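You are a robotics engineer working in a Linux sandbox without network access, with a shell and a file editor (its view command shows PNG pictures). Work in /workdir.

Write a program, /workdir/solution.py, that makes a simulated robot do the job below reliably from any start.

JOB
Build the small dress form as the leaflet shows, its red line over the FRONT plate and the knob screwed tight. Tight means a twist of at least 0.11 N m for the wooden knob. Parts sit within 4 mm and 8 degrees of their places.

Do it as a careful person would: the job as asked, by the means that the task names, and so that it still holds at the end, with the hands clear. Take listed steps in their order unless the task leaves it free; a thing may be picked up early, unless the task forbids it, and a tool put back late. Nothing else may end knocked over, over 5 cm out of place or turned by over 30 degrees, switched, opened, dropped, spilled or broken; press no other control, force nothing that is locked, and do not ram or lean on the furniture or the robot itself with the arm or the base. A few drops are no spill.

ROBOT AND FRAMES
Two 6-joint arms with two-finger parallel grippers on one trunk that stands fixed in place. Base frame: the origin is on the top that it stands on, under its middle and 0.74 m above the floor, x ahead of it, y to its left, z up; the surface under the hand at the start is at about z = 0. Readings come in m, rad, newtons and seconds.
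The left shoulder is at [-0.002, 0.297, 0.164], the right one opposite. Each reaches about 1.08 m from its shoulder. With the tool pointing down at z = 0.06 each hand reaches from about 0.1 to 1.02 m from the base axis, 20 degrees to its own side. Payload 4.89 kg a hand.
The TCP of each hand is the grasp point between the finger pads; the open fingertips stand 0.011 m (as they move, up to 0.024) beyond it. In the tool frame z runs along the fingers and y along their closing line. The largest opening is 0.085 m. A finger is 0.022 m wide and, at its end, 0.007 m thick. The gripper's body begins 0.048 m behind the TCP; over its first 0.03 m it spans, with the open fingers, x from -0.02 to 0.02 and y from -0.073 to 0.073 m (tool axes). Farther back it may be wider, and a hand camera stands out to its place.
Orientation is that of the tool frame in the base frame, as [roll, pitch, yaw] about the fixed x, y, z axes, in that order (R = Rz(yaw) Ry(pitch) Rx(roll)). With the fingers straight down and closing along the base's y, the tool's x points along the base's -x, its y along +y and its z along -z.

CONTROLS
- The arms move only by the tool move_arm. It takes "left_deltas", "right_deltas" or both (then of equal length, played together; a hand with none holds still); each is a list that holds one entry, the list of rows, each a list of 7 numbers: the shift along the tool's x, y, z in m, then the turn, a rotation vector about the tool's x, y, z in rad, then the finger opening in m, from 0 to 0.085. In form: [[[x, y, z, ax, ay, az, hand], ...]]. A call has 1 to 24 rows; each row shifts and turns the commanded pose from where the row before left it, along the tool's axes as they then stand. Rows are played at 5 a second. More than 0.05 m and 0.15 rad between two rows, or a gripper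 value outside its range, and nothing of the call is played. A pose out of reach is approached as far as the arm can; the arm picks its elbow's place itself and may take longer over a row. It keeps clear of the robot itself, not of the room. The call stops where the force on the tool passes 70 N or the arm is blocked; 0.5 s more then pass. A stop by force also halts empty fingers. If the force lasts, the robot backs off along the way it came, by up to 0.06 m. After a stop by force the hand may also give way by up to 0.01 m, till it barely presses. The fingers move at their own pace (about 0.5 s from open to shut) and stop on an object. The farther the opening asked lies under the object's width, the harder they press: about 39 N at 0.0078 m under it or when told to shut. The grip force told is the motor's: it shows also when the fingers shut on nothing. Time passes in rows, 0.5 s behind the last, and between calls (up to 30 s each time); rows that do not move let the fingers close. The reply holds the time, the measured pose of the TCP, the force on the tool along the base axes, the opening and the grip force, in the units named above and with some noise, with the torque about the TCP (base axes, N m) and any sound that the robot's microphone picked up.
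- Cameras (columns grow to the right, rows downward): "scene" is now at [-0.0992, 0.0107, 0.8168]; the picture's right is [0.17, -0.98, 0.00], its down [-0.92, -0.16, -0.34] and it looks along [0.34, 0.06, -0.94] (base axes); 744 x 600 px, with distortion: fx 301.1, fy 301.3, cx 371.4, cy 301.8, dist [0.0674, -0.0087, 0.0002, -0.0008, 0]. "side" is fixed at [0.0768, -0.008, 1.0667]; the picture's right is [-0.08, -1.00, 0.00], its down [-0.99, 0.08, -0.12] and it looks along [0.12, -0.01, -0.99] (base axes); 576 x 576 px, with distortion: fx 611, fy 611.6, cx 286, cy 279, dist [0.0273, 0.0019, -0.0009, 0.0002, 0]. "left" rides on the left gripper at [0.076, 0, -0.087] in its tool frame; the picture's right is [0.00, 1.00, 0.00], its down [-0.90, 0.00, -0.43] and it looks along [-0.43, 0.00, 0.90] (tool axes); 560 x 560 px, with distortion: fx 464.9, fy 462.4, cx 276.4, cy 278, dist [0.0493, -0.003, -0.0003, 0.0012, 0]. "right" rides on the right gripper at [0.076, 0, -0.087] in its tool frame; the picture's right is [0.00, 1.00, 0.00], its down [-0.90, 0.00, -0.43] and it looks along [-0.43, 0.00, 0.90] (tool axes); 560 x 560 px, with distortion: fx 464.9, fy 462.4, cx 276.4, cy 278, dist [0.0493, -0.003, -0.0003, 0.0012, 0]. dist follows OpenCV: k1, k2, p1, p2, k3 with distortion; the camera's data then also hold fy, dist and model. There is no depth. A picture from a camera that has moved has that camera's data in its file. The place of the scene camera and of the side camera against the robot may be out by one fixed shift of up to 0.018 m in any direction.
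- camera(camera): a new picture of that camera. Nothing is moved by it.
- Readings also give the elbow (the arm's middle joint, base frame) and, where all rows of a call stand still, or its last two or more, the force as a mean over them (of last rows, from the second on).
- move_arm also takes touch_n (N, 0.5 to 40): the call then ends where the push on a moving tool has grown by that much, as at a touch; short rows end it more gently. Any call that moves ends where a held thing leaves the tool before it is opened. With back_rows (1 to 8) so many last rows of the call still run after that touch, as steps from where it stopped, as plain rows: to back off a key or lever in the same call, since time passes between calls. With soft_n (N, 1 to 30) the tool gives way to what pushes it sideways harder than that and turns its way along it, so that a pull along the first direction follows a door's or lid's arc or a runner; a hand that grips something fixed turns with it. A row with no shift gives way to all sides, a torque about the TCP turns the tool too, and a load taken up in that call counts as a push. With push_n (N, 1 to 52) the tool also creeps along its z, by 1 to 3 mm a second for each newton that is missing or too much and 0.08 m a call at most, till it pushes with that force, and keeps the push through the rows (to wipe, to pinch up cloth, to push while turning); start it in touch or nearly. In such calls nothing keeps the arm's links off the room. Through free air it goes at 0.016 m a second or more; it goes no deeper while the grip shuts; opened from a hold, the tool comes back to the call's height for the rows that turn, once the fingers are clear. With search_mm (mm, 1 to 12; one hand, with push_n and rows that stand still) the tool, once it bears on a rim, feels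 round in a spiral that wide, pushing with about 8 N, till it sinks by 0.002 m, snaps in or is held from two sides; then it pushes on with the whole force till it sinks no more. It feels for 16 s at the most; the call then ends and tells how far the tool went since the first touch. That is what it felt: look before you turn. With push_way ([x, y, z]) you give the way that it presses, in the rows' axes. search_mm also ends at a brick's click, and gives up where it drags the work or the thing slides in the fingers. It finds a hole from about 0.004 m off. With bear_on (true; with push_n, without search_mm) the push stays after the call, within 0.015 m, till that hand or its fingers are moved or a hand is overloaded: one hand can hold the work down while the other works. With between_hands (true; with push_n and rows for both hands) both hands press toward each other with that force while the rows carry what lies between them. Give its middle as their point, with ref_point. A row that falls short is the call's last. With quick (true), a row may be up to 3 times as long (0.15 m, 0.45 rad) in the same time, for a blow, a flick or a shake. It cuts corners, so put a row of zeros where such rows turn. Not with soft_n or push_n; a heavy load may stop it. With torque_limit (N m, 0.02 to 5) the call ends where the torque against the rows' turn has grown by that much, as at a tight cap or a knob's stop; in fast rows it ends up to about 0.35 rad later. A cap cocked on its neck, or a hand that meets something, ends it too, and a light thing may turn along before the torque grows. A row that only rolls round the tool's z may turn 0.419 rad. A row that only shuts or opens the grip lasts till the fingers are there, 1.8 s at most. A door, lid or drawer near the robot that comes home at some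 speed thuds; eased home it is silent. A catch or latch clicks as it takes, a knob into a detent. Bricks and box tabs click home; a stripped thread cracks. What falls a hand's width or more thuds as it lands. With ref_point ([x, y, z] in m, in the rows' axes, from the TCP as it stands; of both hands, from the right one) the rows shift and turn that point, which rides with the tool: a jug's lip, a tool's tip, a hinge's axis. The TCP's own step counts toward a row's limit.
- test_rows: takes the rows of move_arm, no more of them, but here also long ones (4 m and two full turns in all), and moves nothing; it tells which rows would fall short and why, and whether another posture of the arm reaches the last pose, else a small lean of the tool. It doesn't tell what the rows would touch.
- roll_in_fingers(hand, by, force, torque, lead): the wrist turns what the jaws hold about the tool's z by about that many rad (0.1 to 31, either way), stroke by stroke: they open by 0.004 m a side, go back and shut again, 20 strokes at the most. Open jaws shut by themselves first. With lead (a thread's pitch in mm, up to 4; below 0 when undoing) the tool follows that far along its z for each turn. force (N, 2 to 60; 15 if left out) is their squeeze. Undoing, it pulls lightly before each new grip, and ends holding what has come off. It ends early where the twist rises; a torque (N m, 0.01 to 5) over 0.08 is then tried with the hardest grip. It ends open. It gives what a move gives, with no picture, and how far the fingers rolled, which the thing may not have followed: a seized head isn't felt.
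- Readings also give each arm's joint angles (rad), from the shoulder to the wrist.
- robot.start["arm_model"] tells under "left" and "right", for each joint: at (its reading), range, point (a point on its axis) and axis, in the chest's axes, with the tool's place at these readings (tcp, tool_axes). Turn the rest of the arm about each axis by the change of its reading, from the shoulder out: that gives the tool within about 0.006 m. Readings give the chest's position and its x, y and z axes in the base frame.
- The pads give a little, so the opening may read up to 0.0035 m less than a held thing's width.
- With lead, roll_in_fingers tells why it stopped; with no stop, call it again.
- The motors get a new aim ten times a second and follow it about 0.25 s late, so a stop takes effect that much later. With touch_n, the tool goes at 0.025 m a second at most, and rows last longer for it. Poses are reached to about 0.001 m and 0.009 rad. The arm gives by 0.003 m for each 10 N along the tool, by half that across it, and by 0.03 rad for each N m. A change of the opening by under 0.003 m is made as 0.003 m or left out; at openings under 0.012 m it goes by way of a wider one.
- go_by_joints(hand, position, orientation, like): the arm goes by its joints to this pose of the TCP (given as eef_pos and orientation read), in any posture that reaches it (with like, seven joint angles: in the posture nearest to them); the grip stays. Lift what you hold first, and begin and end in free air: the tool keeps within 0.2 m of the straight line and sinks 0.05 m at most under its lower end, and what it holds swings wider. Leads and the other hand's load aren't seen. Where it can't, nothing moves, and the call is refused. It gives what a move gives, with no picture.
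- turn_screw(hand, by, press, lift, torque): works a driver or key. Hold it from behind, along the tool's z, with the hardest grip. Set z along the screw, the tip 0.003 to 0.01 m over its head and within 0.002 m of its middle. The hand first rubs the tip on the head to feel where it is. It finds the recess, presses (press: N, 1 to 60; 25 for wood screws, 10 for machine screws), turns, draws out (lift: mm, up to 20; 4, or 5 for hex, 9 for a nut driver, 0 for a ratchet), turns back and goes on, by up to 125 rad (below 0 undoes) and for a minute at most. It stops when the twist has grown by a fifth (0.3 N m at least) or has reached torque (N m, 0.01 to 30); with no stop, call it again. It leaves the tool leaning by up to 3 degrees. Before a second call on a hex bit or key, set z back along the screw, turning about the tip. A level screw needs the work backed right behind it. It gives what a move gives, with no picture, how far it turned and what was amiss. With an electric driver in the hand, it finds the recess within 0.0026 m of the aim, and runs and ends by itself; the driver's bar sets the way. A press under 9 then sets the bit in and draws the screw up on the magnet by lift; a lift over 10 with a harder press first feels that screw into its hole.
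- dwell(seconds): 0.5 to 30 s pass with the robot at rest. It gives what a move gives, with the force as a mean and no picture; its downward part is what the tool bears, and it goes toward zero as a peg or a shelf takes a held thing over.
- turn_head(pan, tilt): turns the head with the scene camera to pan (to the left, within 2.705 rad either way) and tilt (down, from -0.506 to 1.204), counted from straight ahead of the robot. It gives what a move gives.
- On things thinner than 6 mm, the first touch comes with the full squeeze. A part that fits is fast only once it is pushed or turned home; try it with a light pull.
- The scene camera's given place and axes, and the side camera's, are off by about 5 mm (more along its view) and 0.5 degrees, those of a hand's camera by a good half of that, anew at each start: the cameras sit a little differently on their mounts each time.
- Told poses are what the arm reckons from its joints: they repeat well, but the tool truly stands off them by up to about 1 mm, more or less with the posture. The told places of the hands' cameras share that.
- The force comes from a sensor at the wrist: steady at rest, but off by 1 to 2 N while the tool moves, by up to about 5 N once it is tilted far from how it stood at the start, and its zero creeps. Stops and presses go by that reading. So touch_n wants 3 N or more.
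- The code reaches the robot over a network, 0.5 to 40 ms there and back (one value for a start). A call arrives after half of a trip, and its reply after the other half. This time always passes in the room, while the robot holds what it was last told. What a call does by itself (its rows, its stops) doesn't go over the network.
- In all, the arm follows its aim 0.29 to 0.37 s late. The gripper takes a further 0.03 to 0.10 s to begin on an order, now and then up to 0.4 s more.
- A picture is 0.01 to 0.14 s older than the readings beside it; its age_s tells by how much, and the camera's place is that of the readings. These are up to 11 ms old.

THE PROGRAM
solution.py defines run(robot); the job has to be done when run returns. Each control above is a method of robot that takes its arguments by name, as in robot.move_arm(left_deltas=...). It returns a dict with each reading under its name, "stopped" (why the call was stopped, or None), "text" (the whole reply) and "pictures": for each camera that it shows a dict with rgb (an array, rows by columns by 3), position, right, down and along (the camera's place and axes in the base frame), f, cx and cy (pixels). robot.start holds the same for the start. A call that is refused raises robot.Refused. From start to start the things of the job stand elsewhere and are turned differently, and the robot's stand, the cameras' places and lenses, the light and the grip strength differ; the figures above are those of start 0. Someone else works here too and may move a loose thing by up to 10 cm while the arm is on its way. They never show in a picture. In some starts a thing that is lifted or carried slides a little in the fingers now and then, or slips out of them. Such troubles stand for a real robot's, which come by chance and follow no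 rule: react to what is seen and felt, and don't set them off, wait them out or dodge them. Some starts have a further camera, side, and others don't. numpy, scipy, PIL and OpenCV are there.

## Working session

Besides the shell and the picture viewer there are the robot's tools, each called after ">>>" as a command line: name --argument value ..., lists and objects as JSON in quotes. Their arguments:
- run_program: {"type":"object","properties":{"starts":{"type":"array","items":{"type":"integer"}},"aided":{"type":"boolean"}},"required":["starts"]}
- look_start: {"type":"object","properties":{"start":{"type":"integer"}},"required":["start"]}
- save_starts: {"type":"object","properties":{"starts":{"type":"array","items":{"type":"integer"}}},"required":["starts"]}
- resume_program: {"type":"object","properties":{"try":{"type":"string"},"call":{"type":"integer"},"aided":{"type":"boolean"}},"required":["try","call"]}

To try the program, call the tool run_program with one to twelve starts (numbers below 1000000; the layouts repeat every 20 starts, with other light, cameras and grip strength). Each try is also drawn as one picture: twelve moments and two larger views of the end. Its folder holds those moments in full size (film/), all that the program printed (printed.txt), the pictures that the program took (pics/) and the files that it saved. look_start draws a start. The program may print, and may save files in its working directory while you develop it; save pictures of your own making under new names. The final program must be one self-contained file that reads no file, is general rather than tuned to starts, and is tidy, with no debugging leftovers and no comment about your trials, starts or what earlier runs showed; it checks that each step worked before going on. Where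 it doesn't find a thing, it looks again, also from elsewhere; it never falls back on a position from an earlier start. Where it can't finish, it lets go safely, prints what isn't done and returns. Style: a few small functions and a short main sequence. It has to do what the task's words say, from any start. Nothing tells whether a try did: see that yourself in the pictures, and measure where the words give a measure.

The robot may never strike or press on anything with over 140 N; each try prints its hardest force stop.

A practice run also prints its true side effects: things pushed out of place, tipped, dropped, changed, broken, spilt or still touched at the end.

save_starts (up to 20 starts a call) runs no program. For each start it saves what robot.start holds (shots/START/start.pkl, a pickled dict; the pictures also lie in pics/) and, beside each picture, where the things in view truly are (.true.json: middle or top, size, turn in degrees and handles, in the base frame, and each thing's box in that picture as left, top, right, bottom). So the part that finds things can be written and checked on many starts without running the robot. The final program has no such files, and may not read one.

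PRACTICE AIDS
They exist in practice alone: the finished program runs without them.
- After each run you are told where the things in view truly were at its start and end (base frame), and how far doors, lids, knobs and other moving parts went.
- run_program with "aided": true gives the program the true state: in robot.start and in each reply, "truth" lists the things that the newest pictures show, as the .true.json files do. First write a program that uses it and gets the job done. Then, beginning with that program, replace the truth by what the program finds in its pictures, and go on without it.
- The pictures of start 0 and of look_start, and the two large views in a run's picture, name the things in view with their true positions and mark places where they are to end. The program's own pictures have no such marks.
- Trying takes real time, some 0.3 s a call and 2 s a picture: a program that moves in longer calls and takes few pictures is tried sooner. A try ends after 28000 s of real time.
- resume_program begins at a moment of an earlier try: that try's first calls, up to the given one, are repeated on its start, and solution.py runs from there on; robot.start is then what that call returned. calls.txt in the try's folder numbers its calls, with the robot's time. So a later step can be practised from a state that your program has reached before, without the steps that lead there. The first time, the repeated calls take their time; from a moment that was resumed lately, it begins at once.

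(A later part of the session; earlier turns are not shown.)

>>> run_program --starts '[201,202,208,211,213,215,217,218,219,224,225,229]'

```text
start 201: the program ran to its end; ended at 1416 s after 532 calls; force stops 0; side effects: none; picture: runs/030_start201/film.png
truly, at the start (base frame, m): iron foot middle [0.146, 0.018, 0.019], turned -83.0 degrees; square pole middle [0.177, 0.29, 0.131], turned -92.0 degrees; pin dish middle [0.157, 0.188, 0.021], turned -92.0 degrees; wooden column middle [0.065, 0.294, 0.029], turned -92.0 degrees; hip piece middle [0.098, -0.129, 0.033], turned -97.0 degrees; waist piece middle [0.084, -0.232, 0.022], turned -97.0 degrees; bust piece middle [0.192, -0.144, 0.046], turned -97.0 degrees; neck plate middle [0.058, 0.226, 0.013], turned -92.0 degrees; arm middle [0.162, -0.266, 0.083], turned -97.0 degrees; arm middle [0.211, -0.272, 0.083], turned -97.0 degrees; wooden knob middle [0.056, 0.16, 0.022], turned -92.0 degrees; dress form leaflet middle [0.374, -0.011, 0.133], turned -83.0 degrees; body parts board middle [0.141, -0.187, 0.067], turned -97.0 degrees; stand parts board middle [0.113, 0.224, 0.017], turned -92.0 degrees
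truly, at the end (base frame, m): iron foot middle [0.146, 0.019, 0.019], turned -83.0 degrees; square pole middle [0.146, 0.019, 0.135], turned -83.0 degrees; pin dish middle [0.146, 0.019, 0.044], turned -83.0 degrees; wooden column middle [0.146, 0.018, 0.063], turned -83.0 degrees; hip piece middle [0.147, 0.019, 0.109], turned -83.0 degrees; waist piece middle [0.145, 0.018, 0.148], turned -83.0 degrees; bust piece middle [0.142, 0.018, 0.2], turned -83.0 degrees; neck plate middle [0.146, 0.019, 0.243], turned 97.0 degrees; arm middle [0.152, -0.035, 0.159], turned -83.0 degrees; arm middle [0.139, 0.072, 0.159], turned 96.0 degrees; wooden knob middle [0.146, 0.019, 0.262], turned -21.0 degrees
END {'MISHAP': 2, 'hunt': 2, 'DROP': 0}

start 202: the program ran to its end; ended at 651 s after 260 calls; force stops 0; side effects: none; picture: runs/030_start202/film.png
truly, at the start (base frame, m): iron foot middle [0.141, -0.008, 0.019], turned -81.0 degrees; square pole middle [0.181, 0.293, 0.131], turned -90.0 degrees; pin dish middle [0.164, 0.19, 0.021], turned -90.0 degrees; wooden column middle [0.069, 0.293, 0.029], turned -90.0 degrees; hip piece middle [0.093, -0.167, 0.033], turned -95.0 degrees; waist piece middle [0.082, -0.271, 0.022], turned -95.0 degrees; bust piece middle [0.187, -0.18, 0.046], turned -96.0 degrees; neck plate middle [0.064, 0.225, 0.013], turned -90.0 degrees; arm middle [0.159, -0.302, 0.083], turned -95.0 degrees; arm middle [0.21, -0.307, 0.083], turned -95.0 degrees; wooden knob middle [0.064, 0.159, 0.022], turned -90.0 degrees; dress form leaflet middle [0.388, 0.001, 0.133], turned -84.0 degrees; body parts board middle [0.138, -0.224, 0.067], turned -95.0 degrees
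truly, at the end (base frame, m): iron foot middle [0.141, -0.008, 0.019], turned -81.0 degrees; square pole middle [0.14, -0.006, 0.135], turned -80.0 degrees; pin dish middle [0.141, -0.008, 0.044], turned 99.0 degrees; wooden column middle [0.141, -0.007, 0.063], turned 9.0 degrees; hip piece middle [0.141, -0.006, 0.109], turned -80.0 degrees; waist piece middle [0.139, -0.006, 0.148], turned -80.0 degrees; bust piece middle [0.262, -0.22, 0.046], turned -80.0 degrees; neck plate middle [0.064, 0.225, 0.013], turned -90.0 degrees; arm middle [0.268, -0.345, 0.083], turned -80.0 degrees; arm middle [0.316, -0.336, 0.083], turned -80.0 degrees; wooden knob middle [0.064, 0.159, 0.022], turned -90.0 degrees
CRASH Abort()

start 208: the program ran to its end; ended at 1552 s after 606 calls; force stops 0; side effects: none; picture: runs/030_start208/film.png
truly, at the start (base frame, m): iron foot middle [0.146, -0.027, 0.019], turned -79.0 degrees; square pole middle [0.179, 0.297, 0.131], turned -94.0 degrees; pin dish middle [0.154, 0.196, 0.021], turned -94.0 degrees; wooden column middle [0.067, 0.306, 0.029], turned -94.0 degrees; hip piece middle [0.106, -0.187, 0.033], turned -97.0 degrees; waist piece middle [0.092, -0.29, 0.022], turned -99.0 degrees; bust piece middle [0.199, -0.202, 0.046], turned -97.0 degrees; neck plate middle [0.057, 0.238, 0.013], turned -94.0 degrees; arm middle [0.17, -0.324, 0.083], turned -97.0 degrees; arm middle [0.22, -0.33, 0.083], turned -97.0 degrees; wooden knob middle [0.052, 0.173, 0.022], turned -94.0 degrees; dress form leaflet middle [0.396, -0.032, 0.133], turned -103.0 degrees; body parts board middle [0.15, -0.245, 0.067], turned -97.0 degrees
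truly, at the end (base frame, m): iron foot middle [0.146, -0.027, 0.019], turned -79.0 degrees; square pole middle [0.146, -0.027, 0.135], turned 10.0 degrees; pin dish middle [0.146, -0.027, 0.044], turned -80.0 degrees; wooden column middle [0.146, -0.028, 0.063], turned -80.0 degrees; hip piece middle [0.148, -0.027, 0.109], turned -79.0 degrees; waist piece middle [0.146, -0.028, 0.148], turned -80.0 degrees; bust piece middle [0.143, -0.028, 0.2], turned -80.0 degrees; neck plate middle [0.146, -0.028, 0.243], turned -170.0 degrees; arm middle [0.137, 0.026, 0.159], turned 100.0 degrees; arm middle [0.155, -0.079, 0.159], turned -80.0 degrees; wooden knob middle [0.146, -0.027, 0.262], turned -14.0 degrees
END {'MISHAP': 0, 'hunt': 0, 'DROP': 0}

start 211: the program ran to its end; ended at 1067 s after 405 calls; force stops 0; side effects: none; picture: runs/030_start211/film.png
truly, at the start (base frame, m): iron foot middle [0.138, 0.028, 0.019], turned -88.0 degrees; square pole middle [0.181, 0.293, 0.131], turned -90.0 degrees; pin dish middle [0.164, 0.19, 0.021], turned -90.0 degrees; wooden column middle [0.069, 0.293, 0.029], turned -90.0 degrees; hip piece middle [0.105, -0.16, 0.033], turned -92.0 degrees; waist piece middle [0.101, -0.265, 0.022], turned -92.0 degrees; bust piece middle [0.2, -0.167, 0.046], turned -92.0 degrees; neck plate middle [0.064, 0.225, 0.013], turned -90.0 degrees; arm middle [0.18, -0.29, 0.083], turned -92.0 degrees; arm middle [0.231, -0.292, 0.083], turned -92.0 degrees; wooden knob middle [0.064, 0.159, 0.022], turned -90.0 degrees; body parts board middle [0.154, -0.214, 0.067], turned -92.0 degrees; dress form leaflet middle [0.39, -0.013, 0.133], turned -86.0 degrees
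truly, at the end (base frame, m): iron foot middle [0.138, 0.028, 0.019], turned -88.0 degrees; square pole middle [0.138, 0.027, 0.135], turned -89.0 degrees; pin dish middle [0.138, 0.028, 0.044], turned 1.0 degrees; wooden column middle [0.138, 0.028, 0.063], turned 0.0 degrees; hip piece middle [0.14, 0.027, 0.109], turned -91.0 degrees; waist piece middle [0.138, 0.027, 0.148], turned -91.0 degrees; bust piece middle [0.135, 0.027, 0.2], turned -91.0 degrees; neck plate middle [0.139, 0.027, 0.243], turned 89.0 degrees; arm middle [0.139, 0.081, 0.159], turned 89.0 degrees; arm middle [0.138, -0.025, 0.159], turned -91.0 degrees; wooden knob middle [0.139, 0.027, 0.262], turned -149.0 degrees
END {'MISHAP': 0, 'hunt': 0, 'DROP': 0}

start 213: the program ran to its end; ended at 1093 s after 405 calls; force stops 0; side effects: none; picture: runs/030_start213/film.png
truly, at the start (base frame, m): iron foot middle [0.151, -0.006, 0.019], turned -118.0 degrees; square pole middle [0.182, 0.303, 0.131], turned -90.0 degrees; pin dish middle [0.166, 0.2, 0.021], turned -90.0 degrees; wooden column middle [0.07, 0.302, 0.029], turned -90.0 degrees; hip piece middle [0.25, -0.274, 0.033], turned -63.0 degrees; waist piece middle [0.296, -0.367, 0.022], turned -63.0 degrees; bust piece middle [0.337, -0.234, 0.046], turned -62.0 degrees; neck plate middle [0.066, 0.234, 0.013], turned -90.0 degrees; arm middle [0.378, -0.352, 0.083], turned -63.0 degrees; arm middle [0.422, -0.33, 0.083], turned -63.0 degrees; wooden knob middle [0.066, 0.168, 0.022], turned -90.0 degrees; dress form leaflet middle [0.417, 0.046, 0.133], turned -77.0 degrees; body parts board middle [0.318, -0.297, 0.067], turned -63.0 degrees
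truly, at the end (base frame, m): iron foot middle [0.151, -0.006, 0.019], turned -118.0 degrees; square pole middle [0.151, -0.007, 0.135], turned -119.0 degrees; pin dish middle [0.151, -0.006, 0.044], turned 62.0 degrees; wooden column middle [0.151, -0.007, 0.063], turned 61.0 degrees; hip piece middle [0.152, -0.008, 0.109], turned -120.0 degrees; waist piece middle [0.151, -0.007, 0.148], turned -119.0 degrees; bust piece middle [0.148, -0.005, 0.2], turned -120.0 degrees; neck plate middle [0.151, -0.007, 0.243], turned -120.0 degrees; arm middle [0.124, -0.054, 0.159], turned -118.0 degrees; arm middle [0.177, 0.039, 0.159], turned 60.0 degrees; wooden knob middle [0.15, -0.007, 0.262], turned -59.0 degrees
END {'MISHAP': 0, 'hunt': 0, 'DROP': 0}

start 215: the program ran to its end; ended at 1153 s after 431 calls; force stops 0; side effects: none; picture: runs/030_start215/film.png
truly, at the start (base frame, m): iron foot middle [0.143, 0.024, 0.019], turned -80.0 degrees; square pole middle [0.181, 0.303, 0.131], turned -90.0 degrees; pin dish middle [0.163, 0.2, 0.021], turned -90.0 degrees; wooden column middle [0.069, 0.303, 0.029], turned -90.0 degrees; hip piece middle [0.11, -0.187, 0.033], turned -96.0 degrees; waist piece middle [0.097, -0.29, 0.022], turned -96.0 degrees; bust piece middle [0.204, -0.201, 0.046], turned -96.0 degrees; neck plate middle [0.063, 0.235, 0.013], turned -90.0 degrees; arm middle [0.174, -0.322, 0.083], turned -96.0 degrees; arm middle [0.225, -0.328, 0.083], turned -96.0 degrees; wooden knob middle [0.063, 0.169, 0.022], turned -90.0 degrees; dress form leaflet middle [0.368, -0.006, 0.133], turned -84.0 degrees; body parts board middle [0.154, -0.244, 0.067], turned -96.0 degrees
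truly, at the end (base frame, m): iron foot middle [0.143, 0.024, 0.019], turned -80.0 degrees; square pole middle [0.144, 0.025, 0.135], turned -80.0 degrees; pin dish middle [0.143, 0.024, 0.044], turned -80.0 degrees; wooden column middle [0.144, 0.024, 0.063], turned -170.0 degrees; hip piece middle [0.145, 0.025, 0.109], turned -80.0 degrees; waist piece middle [0.144, 0.025, 0.148], turned -80.0 degrees; bust piece middle [0.141, 0.025, 0.2], turned -80.0 degrees; neck plate middle [0.145, 0.026, 0.243], turned 9.0 degrees; arm middle [0.154, -0.026, 0.159], turned -80.0 degrees; arm middle [0.136, 0.078, 0.159], turned 100.0 degrees; wooden knob middle [0.145, 0.026, 0.262], turned -45.0 degrees
END {'MISHAP': 0, 'hunt': 0, 'DROP': 0}

start 217: the program ran to its end; ended at 1083 s after 420 calls; force stops 0; side effects: none; picture: runs/030_start217/film.png
truly, at the start (base frame, m): iron foot middle [0.169, -0.01, 0.019], turned -76.0 degrees; square pole middle [0.181, 0.293, 0.131], turned -90.0 degrees; pin dish middle [0.164, 0.19, 0.021], turned -90.0 degrees; wooden column middle [0.069, 0.293, 0.029], turned -90.0 degrees; hip piece middle [0.076, -0.156, 0.033], turned -89.0 degrees; waist piece middle [0.077, -0.26, 0.022], turned -89.0 degrees; bust piece middle [0.171, -0.158, 0.046], turned -89.0 degrees; neck plate middle [0.064, 0.225, 0.013], turned -90.0 degrees; arm middle [0.157, -0.283, 0.083], turned -89.0 degrees; arm middle [0.207, -0.281, 0.083], turned -89.0 degrees; wooden knob middle [0.064, 0.159, 0.022], turned -90.0 degrees; dress form leaflet middle [0.359, -0.003, 0.133], turned -91.0 degrees; body parts board middle [0.127, -0.207, 0.067], turned -89.0 degrees
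truly, at the end (base frame, m): iron foot middle [0.169, -0.01, 0.019], turned -76.0 degrees; square pole middle [0.17, -0.01, 0.135], turned 13.0 degrees; pin dish middle [0.169, -0.01, 0.044], turned -167.0 degrees; wooden column middle [0.169, -0.01, 0.063], turned -78.0 degrees; hip piece middle [0.171, -0.01, 0.109], turned -78.0 degrees; waist piece middle [0.17, -0.01, 0.148], turned -78.0 degrees; bust piece middle [0.167, -0.011, 0.2], turned -79.0 degrees; neck plate middle [0.17, -0.01, 0.243], turned 101.0 degrees; arm middle [0.16, 0.042, 0.159], turned 101.0 degrees; arm middle [0.18, -0.062, 0.159], turned -79.0 degrees; wooden knob middle [0.171, -0.01, 0.262], turned 166.0 degrees
END {'MISHAP': 0, 'hunt': 0, 'DROP': 0}

start 218: the program ran to its end; ended at 1154 s after 433 calls; force stops 0; side effects: none; picture: runs/030_start218/film.png
truly, at the start (base frame, m): iron foot middle [0.147, -0.003, 0.019], turned -72.0 degrees; square pole middle [0.182, 0.293, 0.131], turned -92.0 degrees; pin dish middle [0.161, 0.19, 0.021], turned -92.0 degrees; wooden column middle [0.07, 0.297, 0.029], turned -92.0 degrees; hip piece middle [0.094, -0.16, 0.033], turned -92.0 degrees; waist piece middle [0.088, -0.264, 0.022], turned -93.0 degrees; bust piece middle [0.189, -0.169, 0.046], turned -93.0 degrees; neck plate middle [0.062, 0.229, 0.013], turned -92.0 degrees; arm middle [0.166, -0.292, 0.083], turned -93.0 degrees; arm middle [0.216, -0.294, 0.083], turned -93.0 degrees; wooden knob middle [0.06, 0.163, 0.022], turned -92.0 degrees; dress form leaflet middle [0.388, -0.02, 0.133], turned -104.0 degrees; body parts board middle [0.142, -0.215, 0.067], turned -93.0 degrees
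truly, at the end (base frame, m): iron foot middle [0.147, -0.003, 0.019], turned -72.0 degrees; square pole middle [0.147, -0.003, 0.135], turned -74.0 degrees; pin dish middle [0.147, -0.003, 0.044], turned -163.0 degrees; wooden column middle [0.147, -0.003, 0.063], turned 16.0 degrees; hip piece middle [0.149, -0.002, 0.109], turned -74.0 degrees; waist piece middle [0.147, -0.002, 0.148], turned -74.0 degrees; bust piece middle [0.144, -0.004, 0.2], turned -75.0 degrees; neck plate middle [0.147, -0.003, 0.243], turned 105.0 degrees; arm middle [0.161, -0.054, 0.159], turned -75.0 degrees; arm middle [0.134, 0.049, 0.159], turned 106.0 degrees; wooden knob middle [0.147, -0.002, 0.262], turned -120.0 degrees
END {'MISHAP': 0, 'hunt': 0, 'DROP': 0}

start 219: the program ran to its end; ended at 1094 s after 428 calls; force stops 0; side effects: none; picture: runs/030_start219/film.png
truly, at the start (base frame, m): iron foot middle [0.182, 0.011, 0.019], turned -113.0 degrees; square pole middle [0.231, 0.293, 0.131], turned -90.0 degrees; pin dish middle [0.214, 0.19, 0.021], turned -90.0 degrees; wooden column middle [0.119, 0.293, 0.029], turned -90.0 degrees; hip piece middle [0.109, -0.16, 0.033], turned -101.0 degrees; waist piece middle [0.087, -0.262, 0.022], turned -101.0 degrees; bust piece middle [0.202, -0.183, 0.046], turned -101.0 degrees; neck plate middle [0.114, 0.225, 0.013], turned -90.0 degrees; arm middle [0.161, -0.302, 0.083], turned -101.0 degrees; arm middle [0.21, -0.311, 0.083], turned -101.0 degrees; wooden knob middle [0.114, 0.159, 0.022], turned -90.0 degrees; dress form leaflet middle [0.454, 0.028, 0.133], turned -98.0 degrees; stand parts board middle [0.169, 0.225, 0.017], turned -90.0 degrees
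truly, at the end (base frame, m): iron foot middle [0.182, 0.011, 0.019], turned -113.0 degrees; square pole middle [0.183, 0.012, 0.135], turned -113.0 degrees; pin dish middle [0.182, 0.012, 0.044], turned -113.0 degrees; wooden column middle [0.182, 0.012, 0.063], turned -113.0 degrees; hip piece middle [0.184, 0.011, 0.109], turned -113.0 degrees; waist piece middle [0.183, 0.012, 0.148], turned -114.0 degrees; bust piece middle [0.18, 0.014, 0.2], turned -113.0 degrees; neck plate middle [0.183, 0.013, 0.243], turned 67.0 degrees; arm middle [0.161, -0.038, 0.159], turned -113.0 degrees; arm middle [0.203, 0.06, 0.159], turned 67.0 degrees; wooden knob middle [0.183, 0.013, 0.262], turned 12.0 degrees
END {'MISHAP': 0, 'hunt': 0, 'DROP': 0}

start 224: the program ran to its end; ended at 1175 s after 344 calls; force stops 0; side effects: none; picture: runs/030_start224/film.png
truly, at the start (base frame, m): iron foot middle [0.143, -0.026, 0.019], turned -100.0 degrees; square pole middle [0.181, 0.293, 0.131], turned -90.0 degrees; pin dish middle [0.164, 0.19, 0.021], turned -90.0 degrees; wooden column middle [0.069, 0.293, 0.029], turned -90.0 degrees; hip piece middle [0.08, -0.184, 0.033], turned -89.0 degrees; waist piece middle [0.083, -0.288, 0.022], turned -86.0 degrees; bust piece middle [0.176, -0.184, 0.046], turned -89.0 degrees; neck plate middle [0.064, 0.225, 0.013], turned -90.0 degrees; arm middle [0.165, -0.308, 0.083], turned -88.0 degrees; arm middle [0.215, -0.307, 0.083], turned -88.0 degrees; wooden knob middle [0.064, 0.159, 0.022], turned -90.0 degrees; dress form leaflet middle [0.401, 0.037, 0.133], turned -85.0 degrees; body parts board middle [0.133, -0.233, 0.067], turned -88.0 degrees; stand parts board middle [0.119, 0.225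, 0.017], turned -90.0 degrees
truly, at the end (base frame, m): iron foot middle [0.143, -0.026, 0.019], turned -100.0 degrees; square pole middle [0.143, -0.024, 0.135], turned -100.0 degrees; pin dish middle [0.143, -0.026, 0.044], turned 81.0 degrees; wooden column middle [0.066, 0.005, 0.014], turned 155.0 degrees; hip piece middle [0.08, -0.184, 0.033], turned -89.0 degrees; waist piece middle [0.083, -0.288, 0.022], turned -86.0 degrees; bust piece middle [0.176, -0.184, 0.046], turned -89.0 degrees; neck plate middle [0.064, 0.225, 0.013], turned -90.0 degrees; arm middle [0.165, -0.308, 0.083], turned -88.0 degrees; arm middle [0.215, -0.307, 0.083], turned -88.0 degrees; wooden knob middle [0.064, 0.159, 0.022], turned -90.0 degrees; body parts board middle [0.133, -0.233, 0.067], turned -88.0 degrees; dress form leaflet middle [0.401, 0.037, 0.133], turned -85.0 degrees
CRASH Abort()

start 225: the program ran to its end; ended at 1097 s after 412 calls; force stops 0; side effects: none; picture: runs/030_start225/film.png
truly, at the start (base frame, m): iron foot middle [0.174, 0.019, 0.019], turned -71.0 degrees; square pole middle [0.18, 0.297, 0.131], turned -86.0 degrees; pin dish middle [0.17, 0.193, 0.021], turned -86.0 degrees; wooden column middle [0.068, 0.289, 0.029], turned -86.0 degrees; hip piece middle [0.069, -0.156, 0.033], turned -86.0 degrees; waist piece middle [0.076, -0.259, 0.022], turned -86.0 degrees; bust piece middle [0.164, -0.153, 0.046], turned -86.0 degrees; neck plate middle [0.068, 0.221, 0.013], turned -86.0 degrees; arm middle [0.157, -0.278, 0.083], turned -86.0 degrees; arm middle [0.209, -0.274, 0.083], turned -86.0 degrees; wooden knob middle [0.073, 0.155, 0.022], turned -86.0 degrees; dress form leaflet middle [0.396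, -0.018, 0.133], turned -95.0 degrees; body parts board middle [0.124, -0.204, 0.067], turned -85.0 degrees; stand parts board middle [0.123, 0.225, 0.017], turned -86.0 degrees
truly, at the end (base frame, m): iron foot middle [0.174, 0.019, 0.019], turned -71.0 degrees; square pole middle [0.174, 0.02, 0.135], turned -71.0 degrees; pin dish middle [0.174, 0.02, 0.044], turned -162.0 degrees; wooden column middle [0.174, 0.02, 0.063], turned 19.0 degrees; hip piece middle [0.175, 0.02, 0.109], turned -72.0 degrees; waist piece middle [0.174, 0.02, 0.148], turned -71.0 degrees; bust piece middle [0.171, 0.019, 0.2], turned -72.0 degrees; neck plate middle [0.174, 0.02, 0.243], turned 108.0 degrees; arm middle [0.191, -0.032, 0.159], turned -73.0 degrees; arm middle [0.157, 0.071, 0.159], turned 108.0 degrees; wooden knob middle [0.174, 0.02, 0.262], turned 50.0 degrees
END {'MISHAP': 1, 'hunt': 0, 'DROP': 0}

start 229: the program ran to its end; ended at 1653 s after 630 calls; force stops 0; side effects: none; picture: runs/030_start229/film.png
truly, at the start (base frame, m): iron foot middle [0.157, -0.025, 0.019], turned -82.0 degrees; square pole middle [0.177, 0.302, 0.131], turned -93.0 degrees; pin dish middle [0.156, 0.2, 0.021], turned -93.0 degrees; wooden column middle [0.066, 0.307, 0.029], turned -93.0 degrees; hip piece middle [0.146, -0.192, 0.033], turned -89.0 degrees; waist piece middle [0.146, -0.296, 0.022], turned -89.0 degrees; bust piece middle [0.241, -0.196, 0.046], turned -89.0 degrees; neck plate middle [0.057, 0.24, 0.013], turned -93.0 degrees; arm middle [0.227, -0.319, 0.083], turned -89.0 degrees; arm middle [0.276, -0.319, 0.083], turned -89.0 degrees; wooden knob middle [0.054, 0.174, 0.022], turned -93.0 degrees; dress form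 leaflet middle [0.409, -0.024, 0.133], turned -93.0 degrees; body parts board middle [0.196, -0.244, 0.067], turned -89.0 degrees
truly, at the end (base frame, m): iron foot middle [0.157, -0.025, 0.019], turned -82.0 degrees; square pole middle [0.157, -0.025, 0.135], turned 8.0 degrees; pin dish middle [0.157, -0.025, 0.044], turned -82.0 degrees; wooden column middle [0.157, -0.025, 0.063], turned 7.0 degrees; hip piece middle [0.158, -0.025, 0.109], turned -83.0 degrees; waist piece middle [0.157, -0.025, 0.148], turned -82.0 degrees; bust piece middle [0.153, -0.025, 0.2], turned -83.0 degrees; neck plate middle [0.157, -0.025, 0.243], turned 7.0 degrees; arm middle [0.163, -0.077, 0.159], turned -83.0 degrees; arm middle [0.15, 0.027, 0.159], turned 97.0 degrees; wooden knob middle [0.157, -0.025, 0.262], turned 158.0 degrees
END {'MISHAP': 0, 'hunt': 0, 'DROP': 0}
```

```bash
cd /workdir/dev; ls; ls src; wc -l src/*; ls /workdir/runs | tail -30
```

```text
P1.pkl
P2.pkl
P3.pkl
P4.pkl
aid.py
aid_survey.py
base0.py
cam0.py
cont.py
cont2.py
devfit.py
drv.py
e1.py
e2.py
e3.py
e4.py
e5.py
e6.py
e7.py
e8.py
e9.py
f1.pkl
f1.py
f2.py
f3.py
f3b.py
f4.py
f4b.py
f5.py
fall.py
falls.pkl
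fb.py
feas.py
feas.txt
fp.py
guard.py
kin0.py
kin1.py
m.py
m_t25.py
mk.sh
mont.py
o1.txt
o2.txt
r.py
res.py
rv.py
show.py
src
src_v1
src_v2
src_v3
src_v4
sub.py
t.py
t10.py
t11.py
t12.py
t13.py
t14.py
t15.py
t16.py
t17.py
t18.py
t19.py
t2.py
t20.py
t21.py
t22.py
t23.py
t24.py
t25.py
t26.py
t27.py
t28.py
t29.py
t3.py
t30.py
t31.py
t32.py
t33.py
t34.py
t35.py
t36.py
t37.py
t38.py
t39.py
t4.py
t40.py
t41.py
t5.py
t6.py
t7.py
t8.py
t9.py
tfall.py
tplan.py
tr.py
vis1.py
world1.py
x1.py
x2.py
z.py
a_geometry.py
b_shapes.py
c_arms.py
d_vision.py
e_rig.py
f_plan.py
g_find.py
h_job.py
   74 src/a_geometry.py
  172 src/b_shapes.py
  178 src/c_arms.py
  247 src/d_vision.py
  180 src/e_rig.py
  241 src/f_plan.py
  253 src/g_find.py
  261 src/h_job.py
 1606 total
025_start139
025_start140
025_start143
026_start140
027_start140
028_start160
028_start164
028_start165
028_start167
028_start169
028_start170
028_start172
028_start174
028_start176
028_start180
028_start183
028_start187
029_start187
030_start201
030_start202
030_start208
030_start211
030_start213
030_start215
030_start217
030_start218
030_start219
030_start224
030_start225
030_start229
```

```bash
cd /workdir; cat runs/030_start202/log.txt | cut -c1-220 | tail -120
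```

```text
in hand hip [-0.176  0.036 -0.09  -0.229 -1.242 -1.801] 0.964
base out of sight
stopped: stopped in row 8 (left hand): the force on the tool changed by as much as was asked; the commanded pose now lies on the row's line, as far along as the tool got
try (0, 0) 0.000 True 175.037 [-1.2  0.2  2.7]
snap 56 477.800
peep [ 0 13 36  0  0 31  0  0  0 13  0  0  0  4  0  0  0] [1 1 1 1 1 1 1 1 1 1 1 1 1 1 1 1 1]
travel left [ 1.129  0.476  1.114  0.465  1.822 -0.113] [0.015 0.036] 2
snap 57 479.500
in hand hip [ 0.175  0.078  0.234 -0.103  0.166  1.416] 0.962
base pole [ -0.7  -0.1   0.    4.5 -16.2   1.8] 0.779
travel left [ 1.189  0.515  1.11   0.512  1.766 -0.08 ] [0.035 0.035] 2
snap 58 483.800
in hand hip [-0.156 -0.056  0.188  0.203 -0.219 -0.796] 0.966
base pole [ -0.8  -0.1  -0.    4.6 -15.6   3.5] 0.788
try (0, 0) 0.000 False 156.676 [-1.4  0.4  1.4]
stopped: stopped in row 9 (left hand): the force on the tool changed by as much as was asked; the commanded pose now lies on the row's line, as far along as the tool got
seat 1.511 [-1.   0.7  3.7]
travel left [ 0.803 -0.468  2.304  2.01   1.338 -0.922] [0.007 0.036] 3
snap 59 513.700
travel left [ 0.769 -0.146  2.012  1.736  1.311 -2.04 ] [0.036 0.036] 2
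snap 60 516.700
relocate hip [-2.5  0.4  0.4  0.1 -6.   5.5] 0.884 True
seated hip [-2.5  0.4  0.4  0.1 -6.   5.5] 0.000 -0.800
===== waist 516.700
travel left [ 1.406  0.52   1.63   2.301  1.7   -2.444] [0.036 0.016] 2
snap 61 521.000
relocate waist [-1.279  1.827  0.138  0.24  -0.097  3.686] 0.720 True
plan waist 1 1
take waist right [  -7.9    0.    31.7    0.  2513.3    0. ] 0.043
travel left [ 1.4  -0.4   0.9   0.5   1.57  0.  ] [0.015 0.036] 4
travel right [ 1.04  -0.196  2.458  1.68   1.825  2.777] [0.036 0.025] 9
snap 62 542.800
relocate waist [ 1.386 -1.271  0.163  0.075 -0.972 -2.987] 0.810 True
gap 0.041 35.2 [ 0.9 -0.9 -2.1]
lifted waist 0.041 1.000
lifted waist 0.041 0.600
snap 63 554.900
in hand waist [-0.27  -1.063  0.051  0.363 -2.674 -2.932] 0.901
snap 64 554.900
peep [ 98 109 146 148 147 127  93  67  82 104 146 123 141 129  56   0   0] [1 1 1 1 1 1 1 1 1 1 1 1 1 1 1 1 1]
travel right [1.218 0.259 1.25  0.945 1.886 2.703] [0.014 0.036] 3
snap 65 559.400
in hand waist [-0.293 -0.08  -0.117 -1.328  1.398 -1.438] 0.828
base pole [  0.    1.   -0.2  20.3 -17.5  -6. ] 0.899
travel right [1.258 0.177 1.414 1.017 1.874 2.754] [0.036 0.035] 2
snap 66 563.700
in hand waist [ 0.126  0.051  0.237  2.012  1.877 -3.194] 0.874
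base pole [ -0.2   1.    0.3  20.2 -15.8  -8.7] 0.937
try (0, 0) 0.000 False 106.374 [ 1.3 -1.8 -3.7]
stopped: stopped in row 8 (right hand): the force on the tool changed by as much as was asked; the commanded pose now lies on the row's line, as far along as the tool got
seat 0.657 [ 1.1 -1.3 -1.7]
travel right [ 0.614 -0.444  2.351  1.958  1.056 -1.467] [0.024 0.022] 6
snap 67 595.400
travel right [ 0.763 -0.018  1.92   1.512  1.222 -2.448] [0.022 0.036] 2
snap 68 598.300
relocate waist [-2.206 -0.78   0.543  0.352 -1.267 -2.632] 0.795 True
seated waist [-2.206 -0.78   0.543  0.352 -1.267 -2.632] 0.000 -0.800
===== bust 598.300
travel right [ 1.336 -0.204  2.577  2.276  2.27  -1.421] [0.036 0.024] 4
snap 69 603.000
relocate bust [-0.346  0.715  0.049 -1.363  0.206 -2.657] 0.768 True
plan bust 1 44
take bust left [  -0.     0.3   86.4    0.  3141.6    0. ] 0.026
travel right [ 1.5  -0.08  0.32  0.24  1.57  0.  ] [0.025 0.036] 5
MISHAP the arm did not get where it was sent
travel right [ 0.265 -0.547  1.933  0.956  1.458  0.241] [0.004 0.036] 3
stopped: stopped in row 6 (right hand): the arm was blocked (arm near the robot's body); the commanded pose is now the measured one
MISHAP the arm did not get where it was sent
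travel right [ 0.265 -0.547  1.933  0.956  1.458  0.241] [-0.042  0.036] None
MISHAP there is no free way for the arm
travel right [ 0.594 -0.417  1.866  1.008  1.615 -0.094] [-0.042  0.031] None
MISHAP there is no free way for the arm
travel right [ 0.077 -0.653  1.977  0.917  1.393  0.389] [-0.042  0.033] None
MISHAP there is no free way for the arm
travel right [ 0.594 -0.417  1.866  1.008  1.615 -0.094] [-0.042  0.031] None
MISHAP there is no free way for the arm
travel right [ 0.594 -0.417  1.866  1.008  1.615 -0.094] [-0.042  0.031] None
MISHAP there is no free way for the arm
travel right [ 0.594 -0.417  1.866  1.008  1.615 -0.094] [-0.042  0.031] None
MISHAP there is no free way for the arm
travel right [ 1.031 -0.013  1.643  0.959  1.805 -0.284] [-0.042  0.036] None
MISHAP there is no free way for the arm
travel right [ 0.436 -0.468  1.893  0.983  1.533  0.079] [-0.042  0.036] None
MISHAP there is no free way for the arm
Traceback (most recent call last):
  File "solution.py", line 1577, in build_in
    bring(rig, name)
    ~~~~~^^^^^^^^^^^
  File "solution.py", line 1543, in bring
    find(rig, name)
    ~~~~^^^^^^^^^^^
  File "solution.py", line 1278, in find
    follow(rig, board)
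    ~~~~~~^^^^^^^^^^^^
  File "solution.py", line 1262, in follow
    views = rig.look_at(pose[:3, 3], 0.45, 2, through=rig.poses)
  File "solution.py", line 844, in look_at
    self.travel(offers[hand][1])
    ~~~~~~~~~~~^^^^^^^^^^^^^^^^^
  File "solution.py", line 781, in travel
    raise Mishap("there is no free way for the arm")
<run_path>.Mishap: there is no free way for the arm

During handling of the above exception, another exception occurred:

Traceback (most recent call last):
  File "solution.py", line 1653, in run
    try: _run(robot); log('END',N); print('END',N)
         ~~~~^^^^^^^
  File "solution.py", line 1603, in run
    build_in(rig, name)
    ~~~~~~~~^^^^^^^^^^^
  File "solution.py", line 1580, in build_in
    log("MISHAP", mishap)
    ~~~^^^^^^^^^^^^^^^^^^
  File "solution.py", line 1650, in log
    if N['MISHAP']>9+2*N['DROP'] or N['hunt']>16+5*N['DROP']: N['MISHAP']=N['hunt']=-999; raise Abort()
                                                                                          ^^^^^^^^^^^^^
<run_path>.Abort
```

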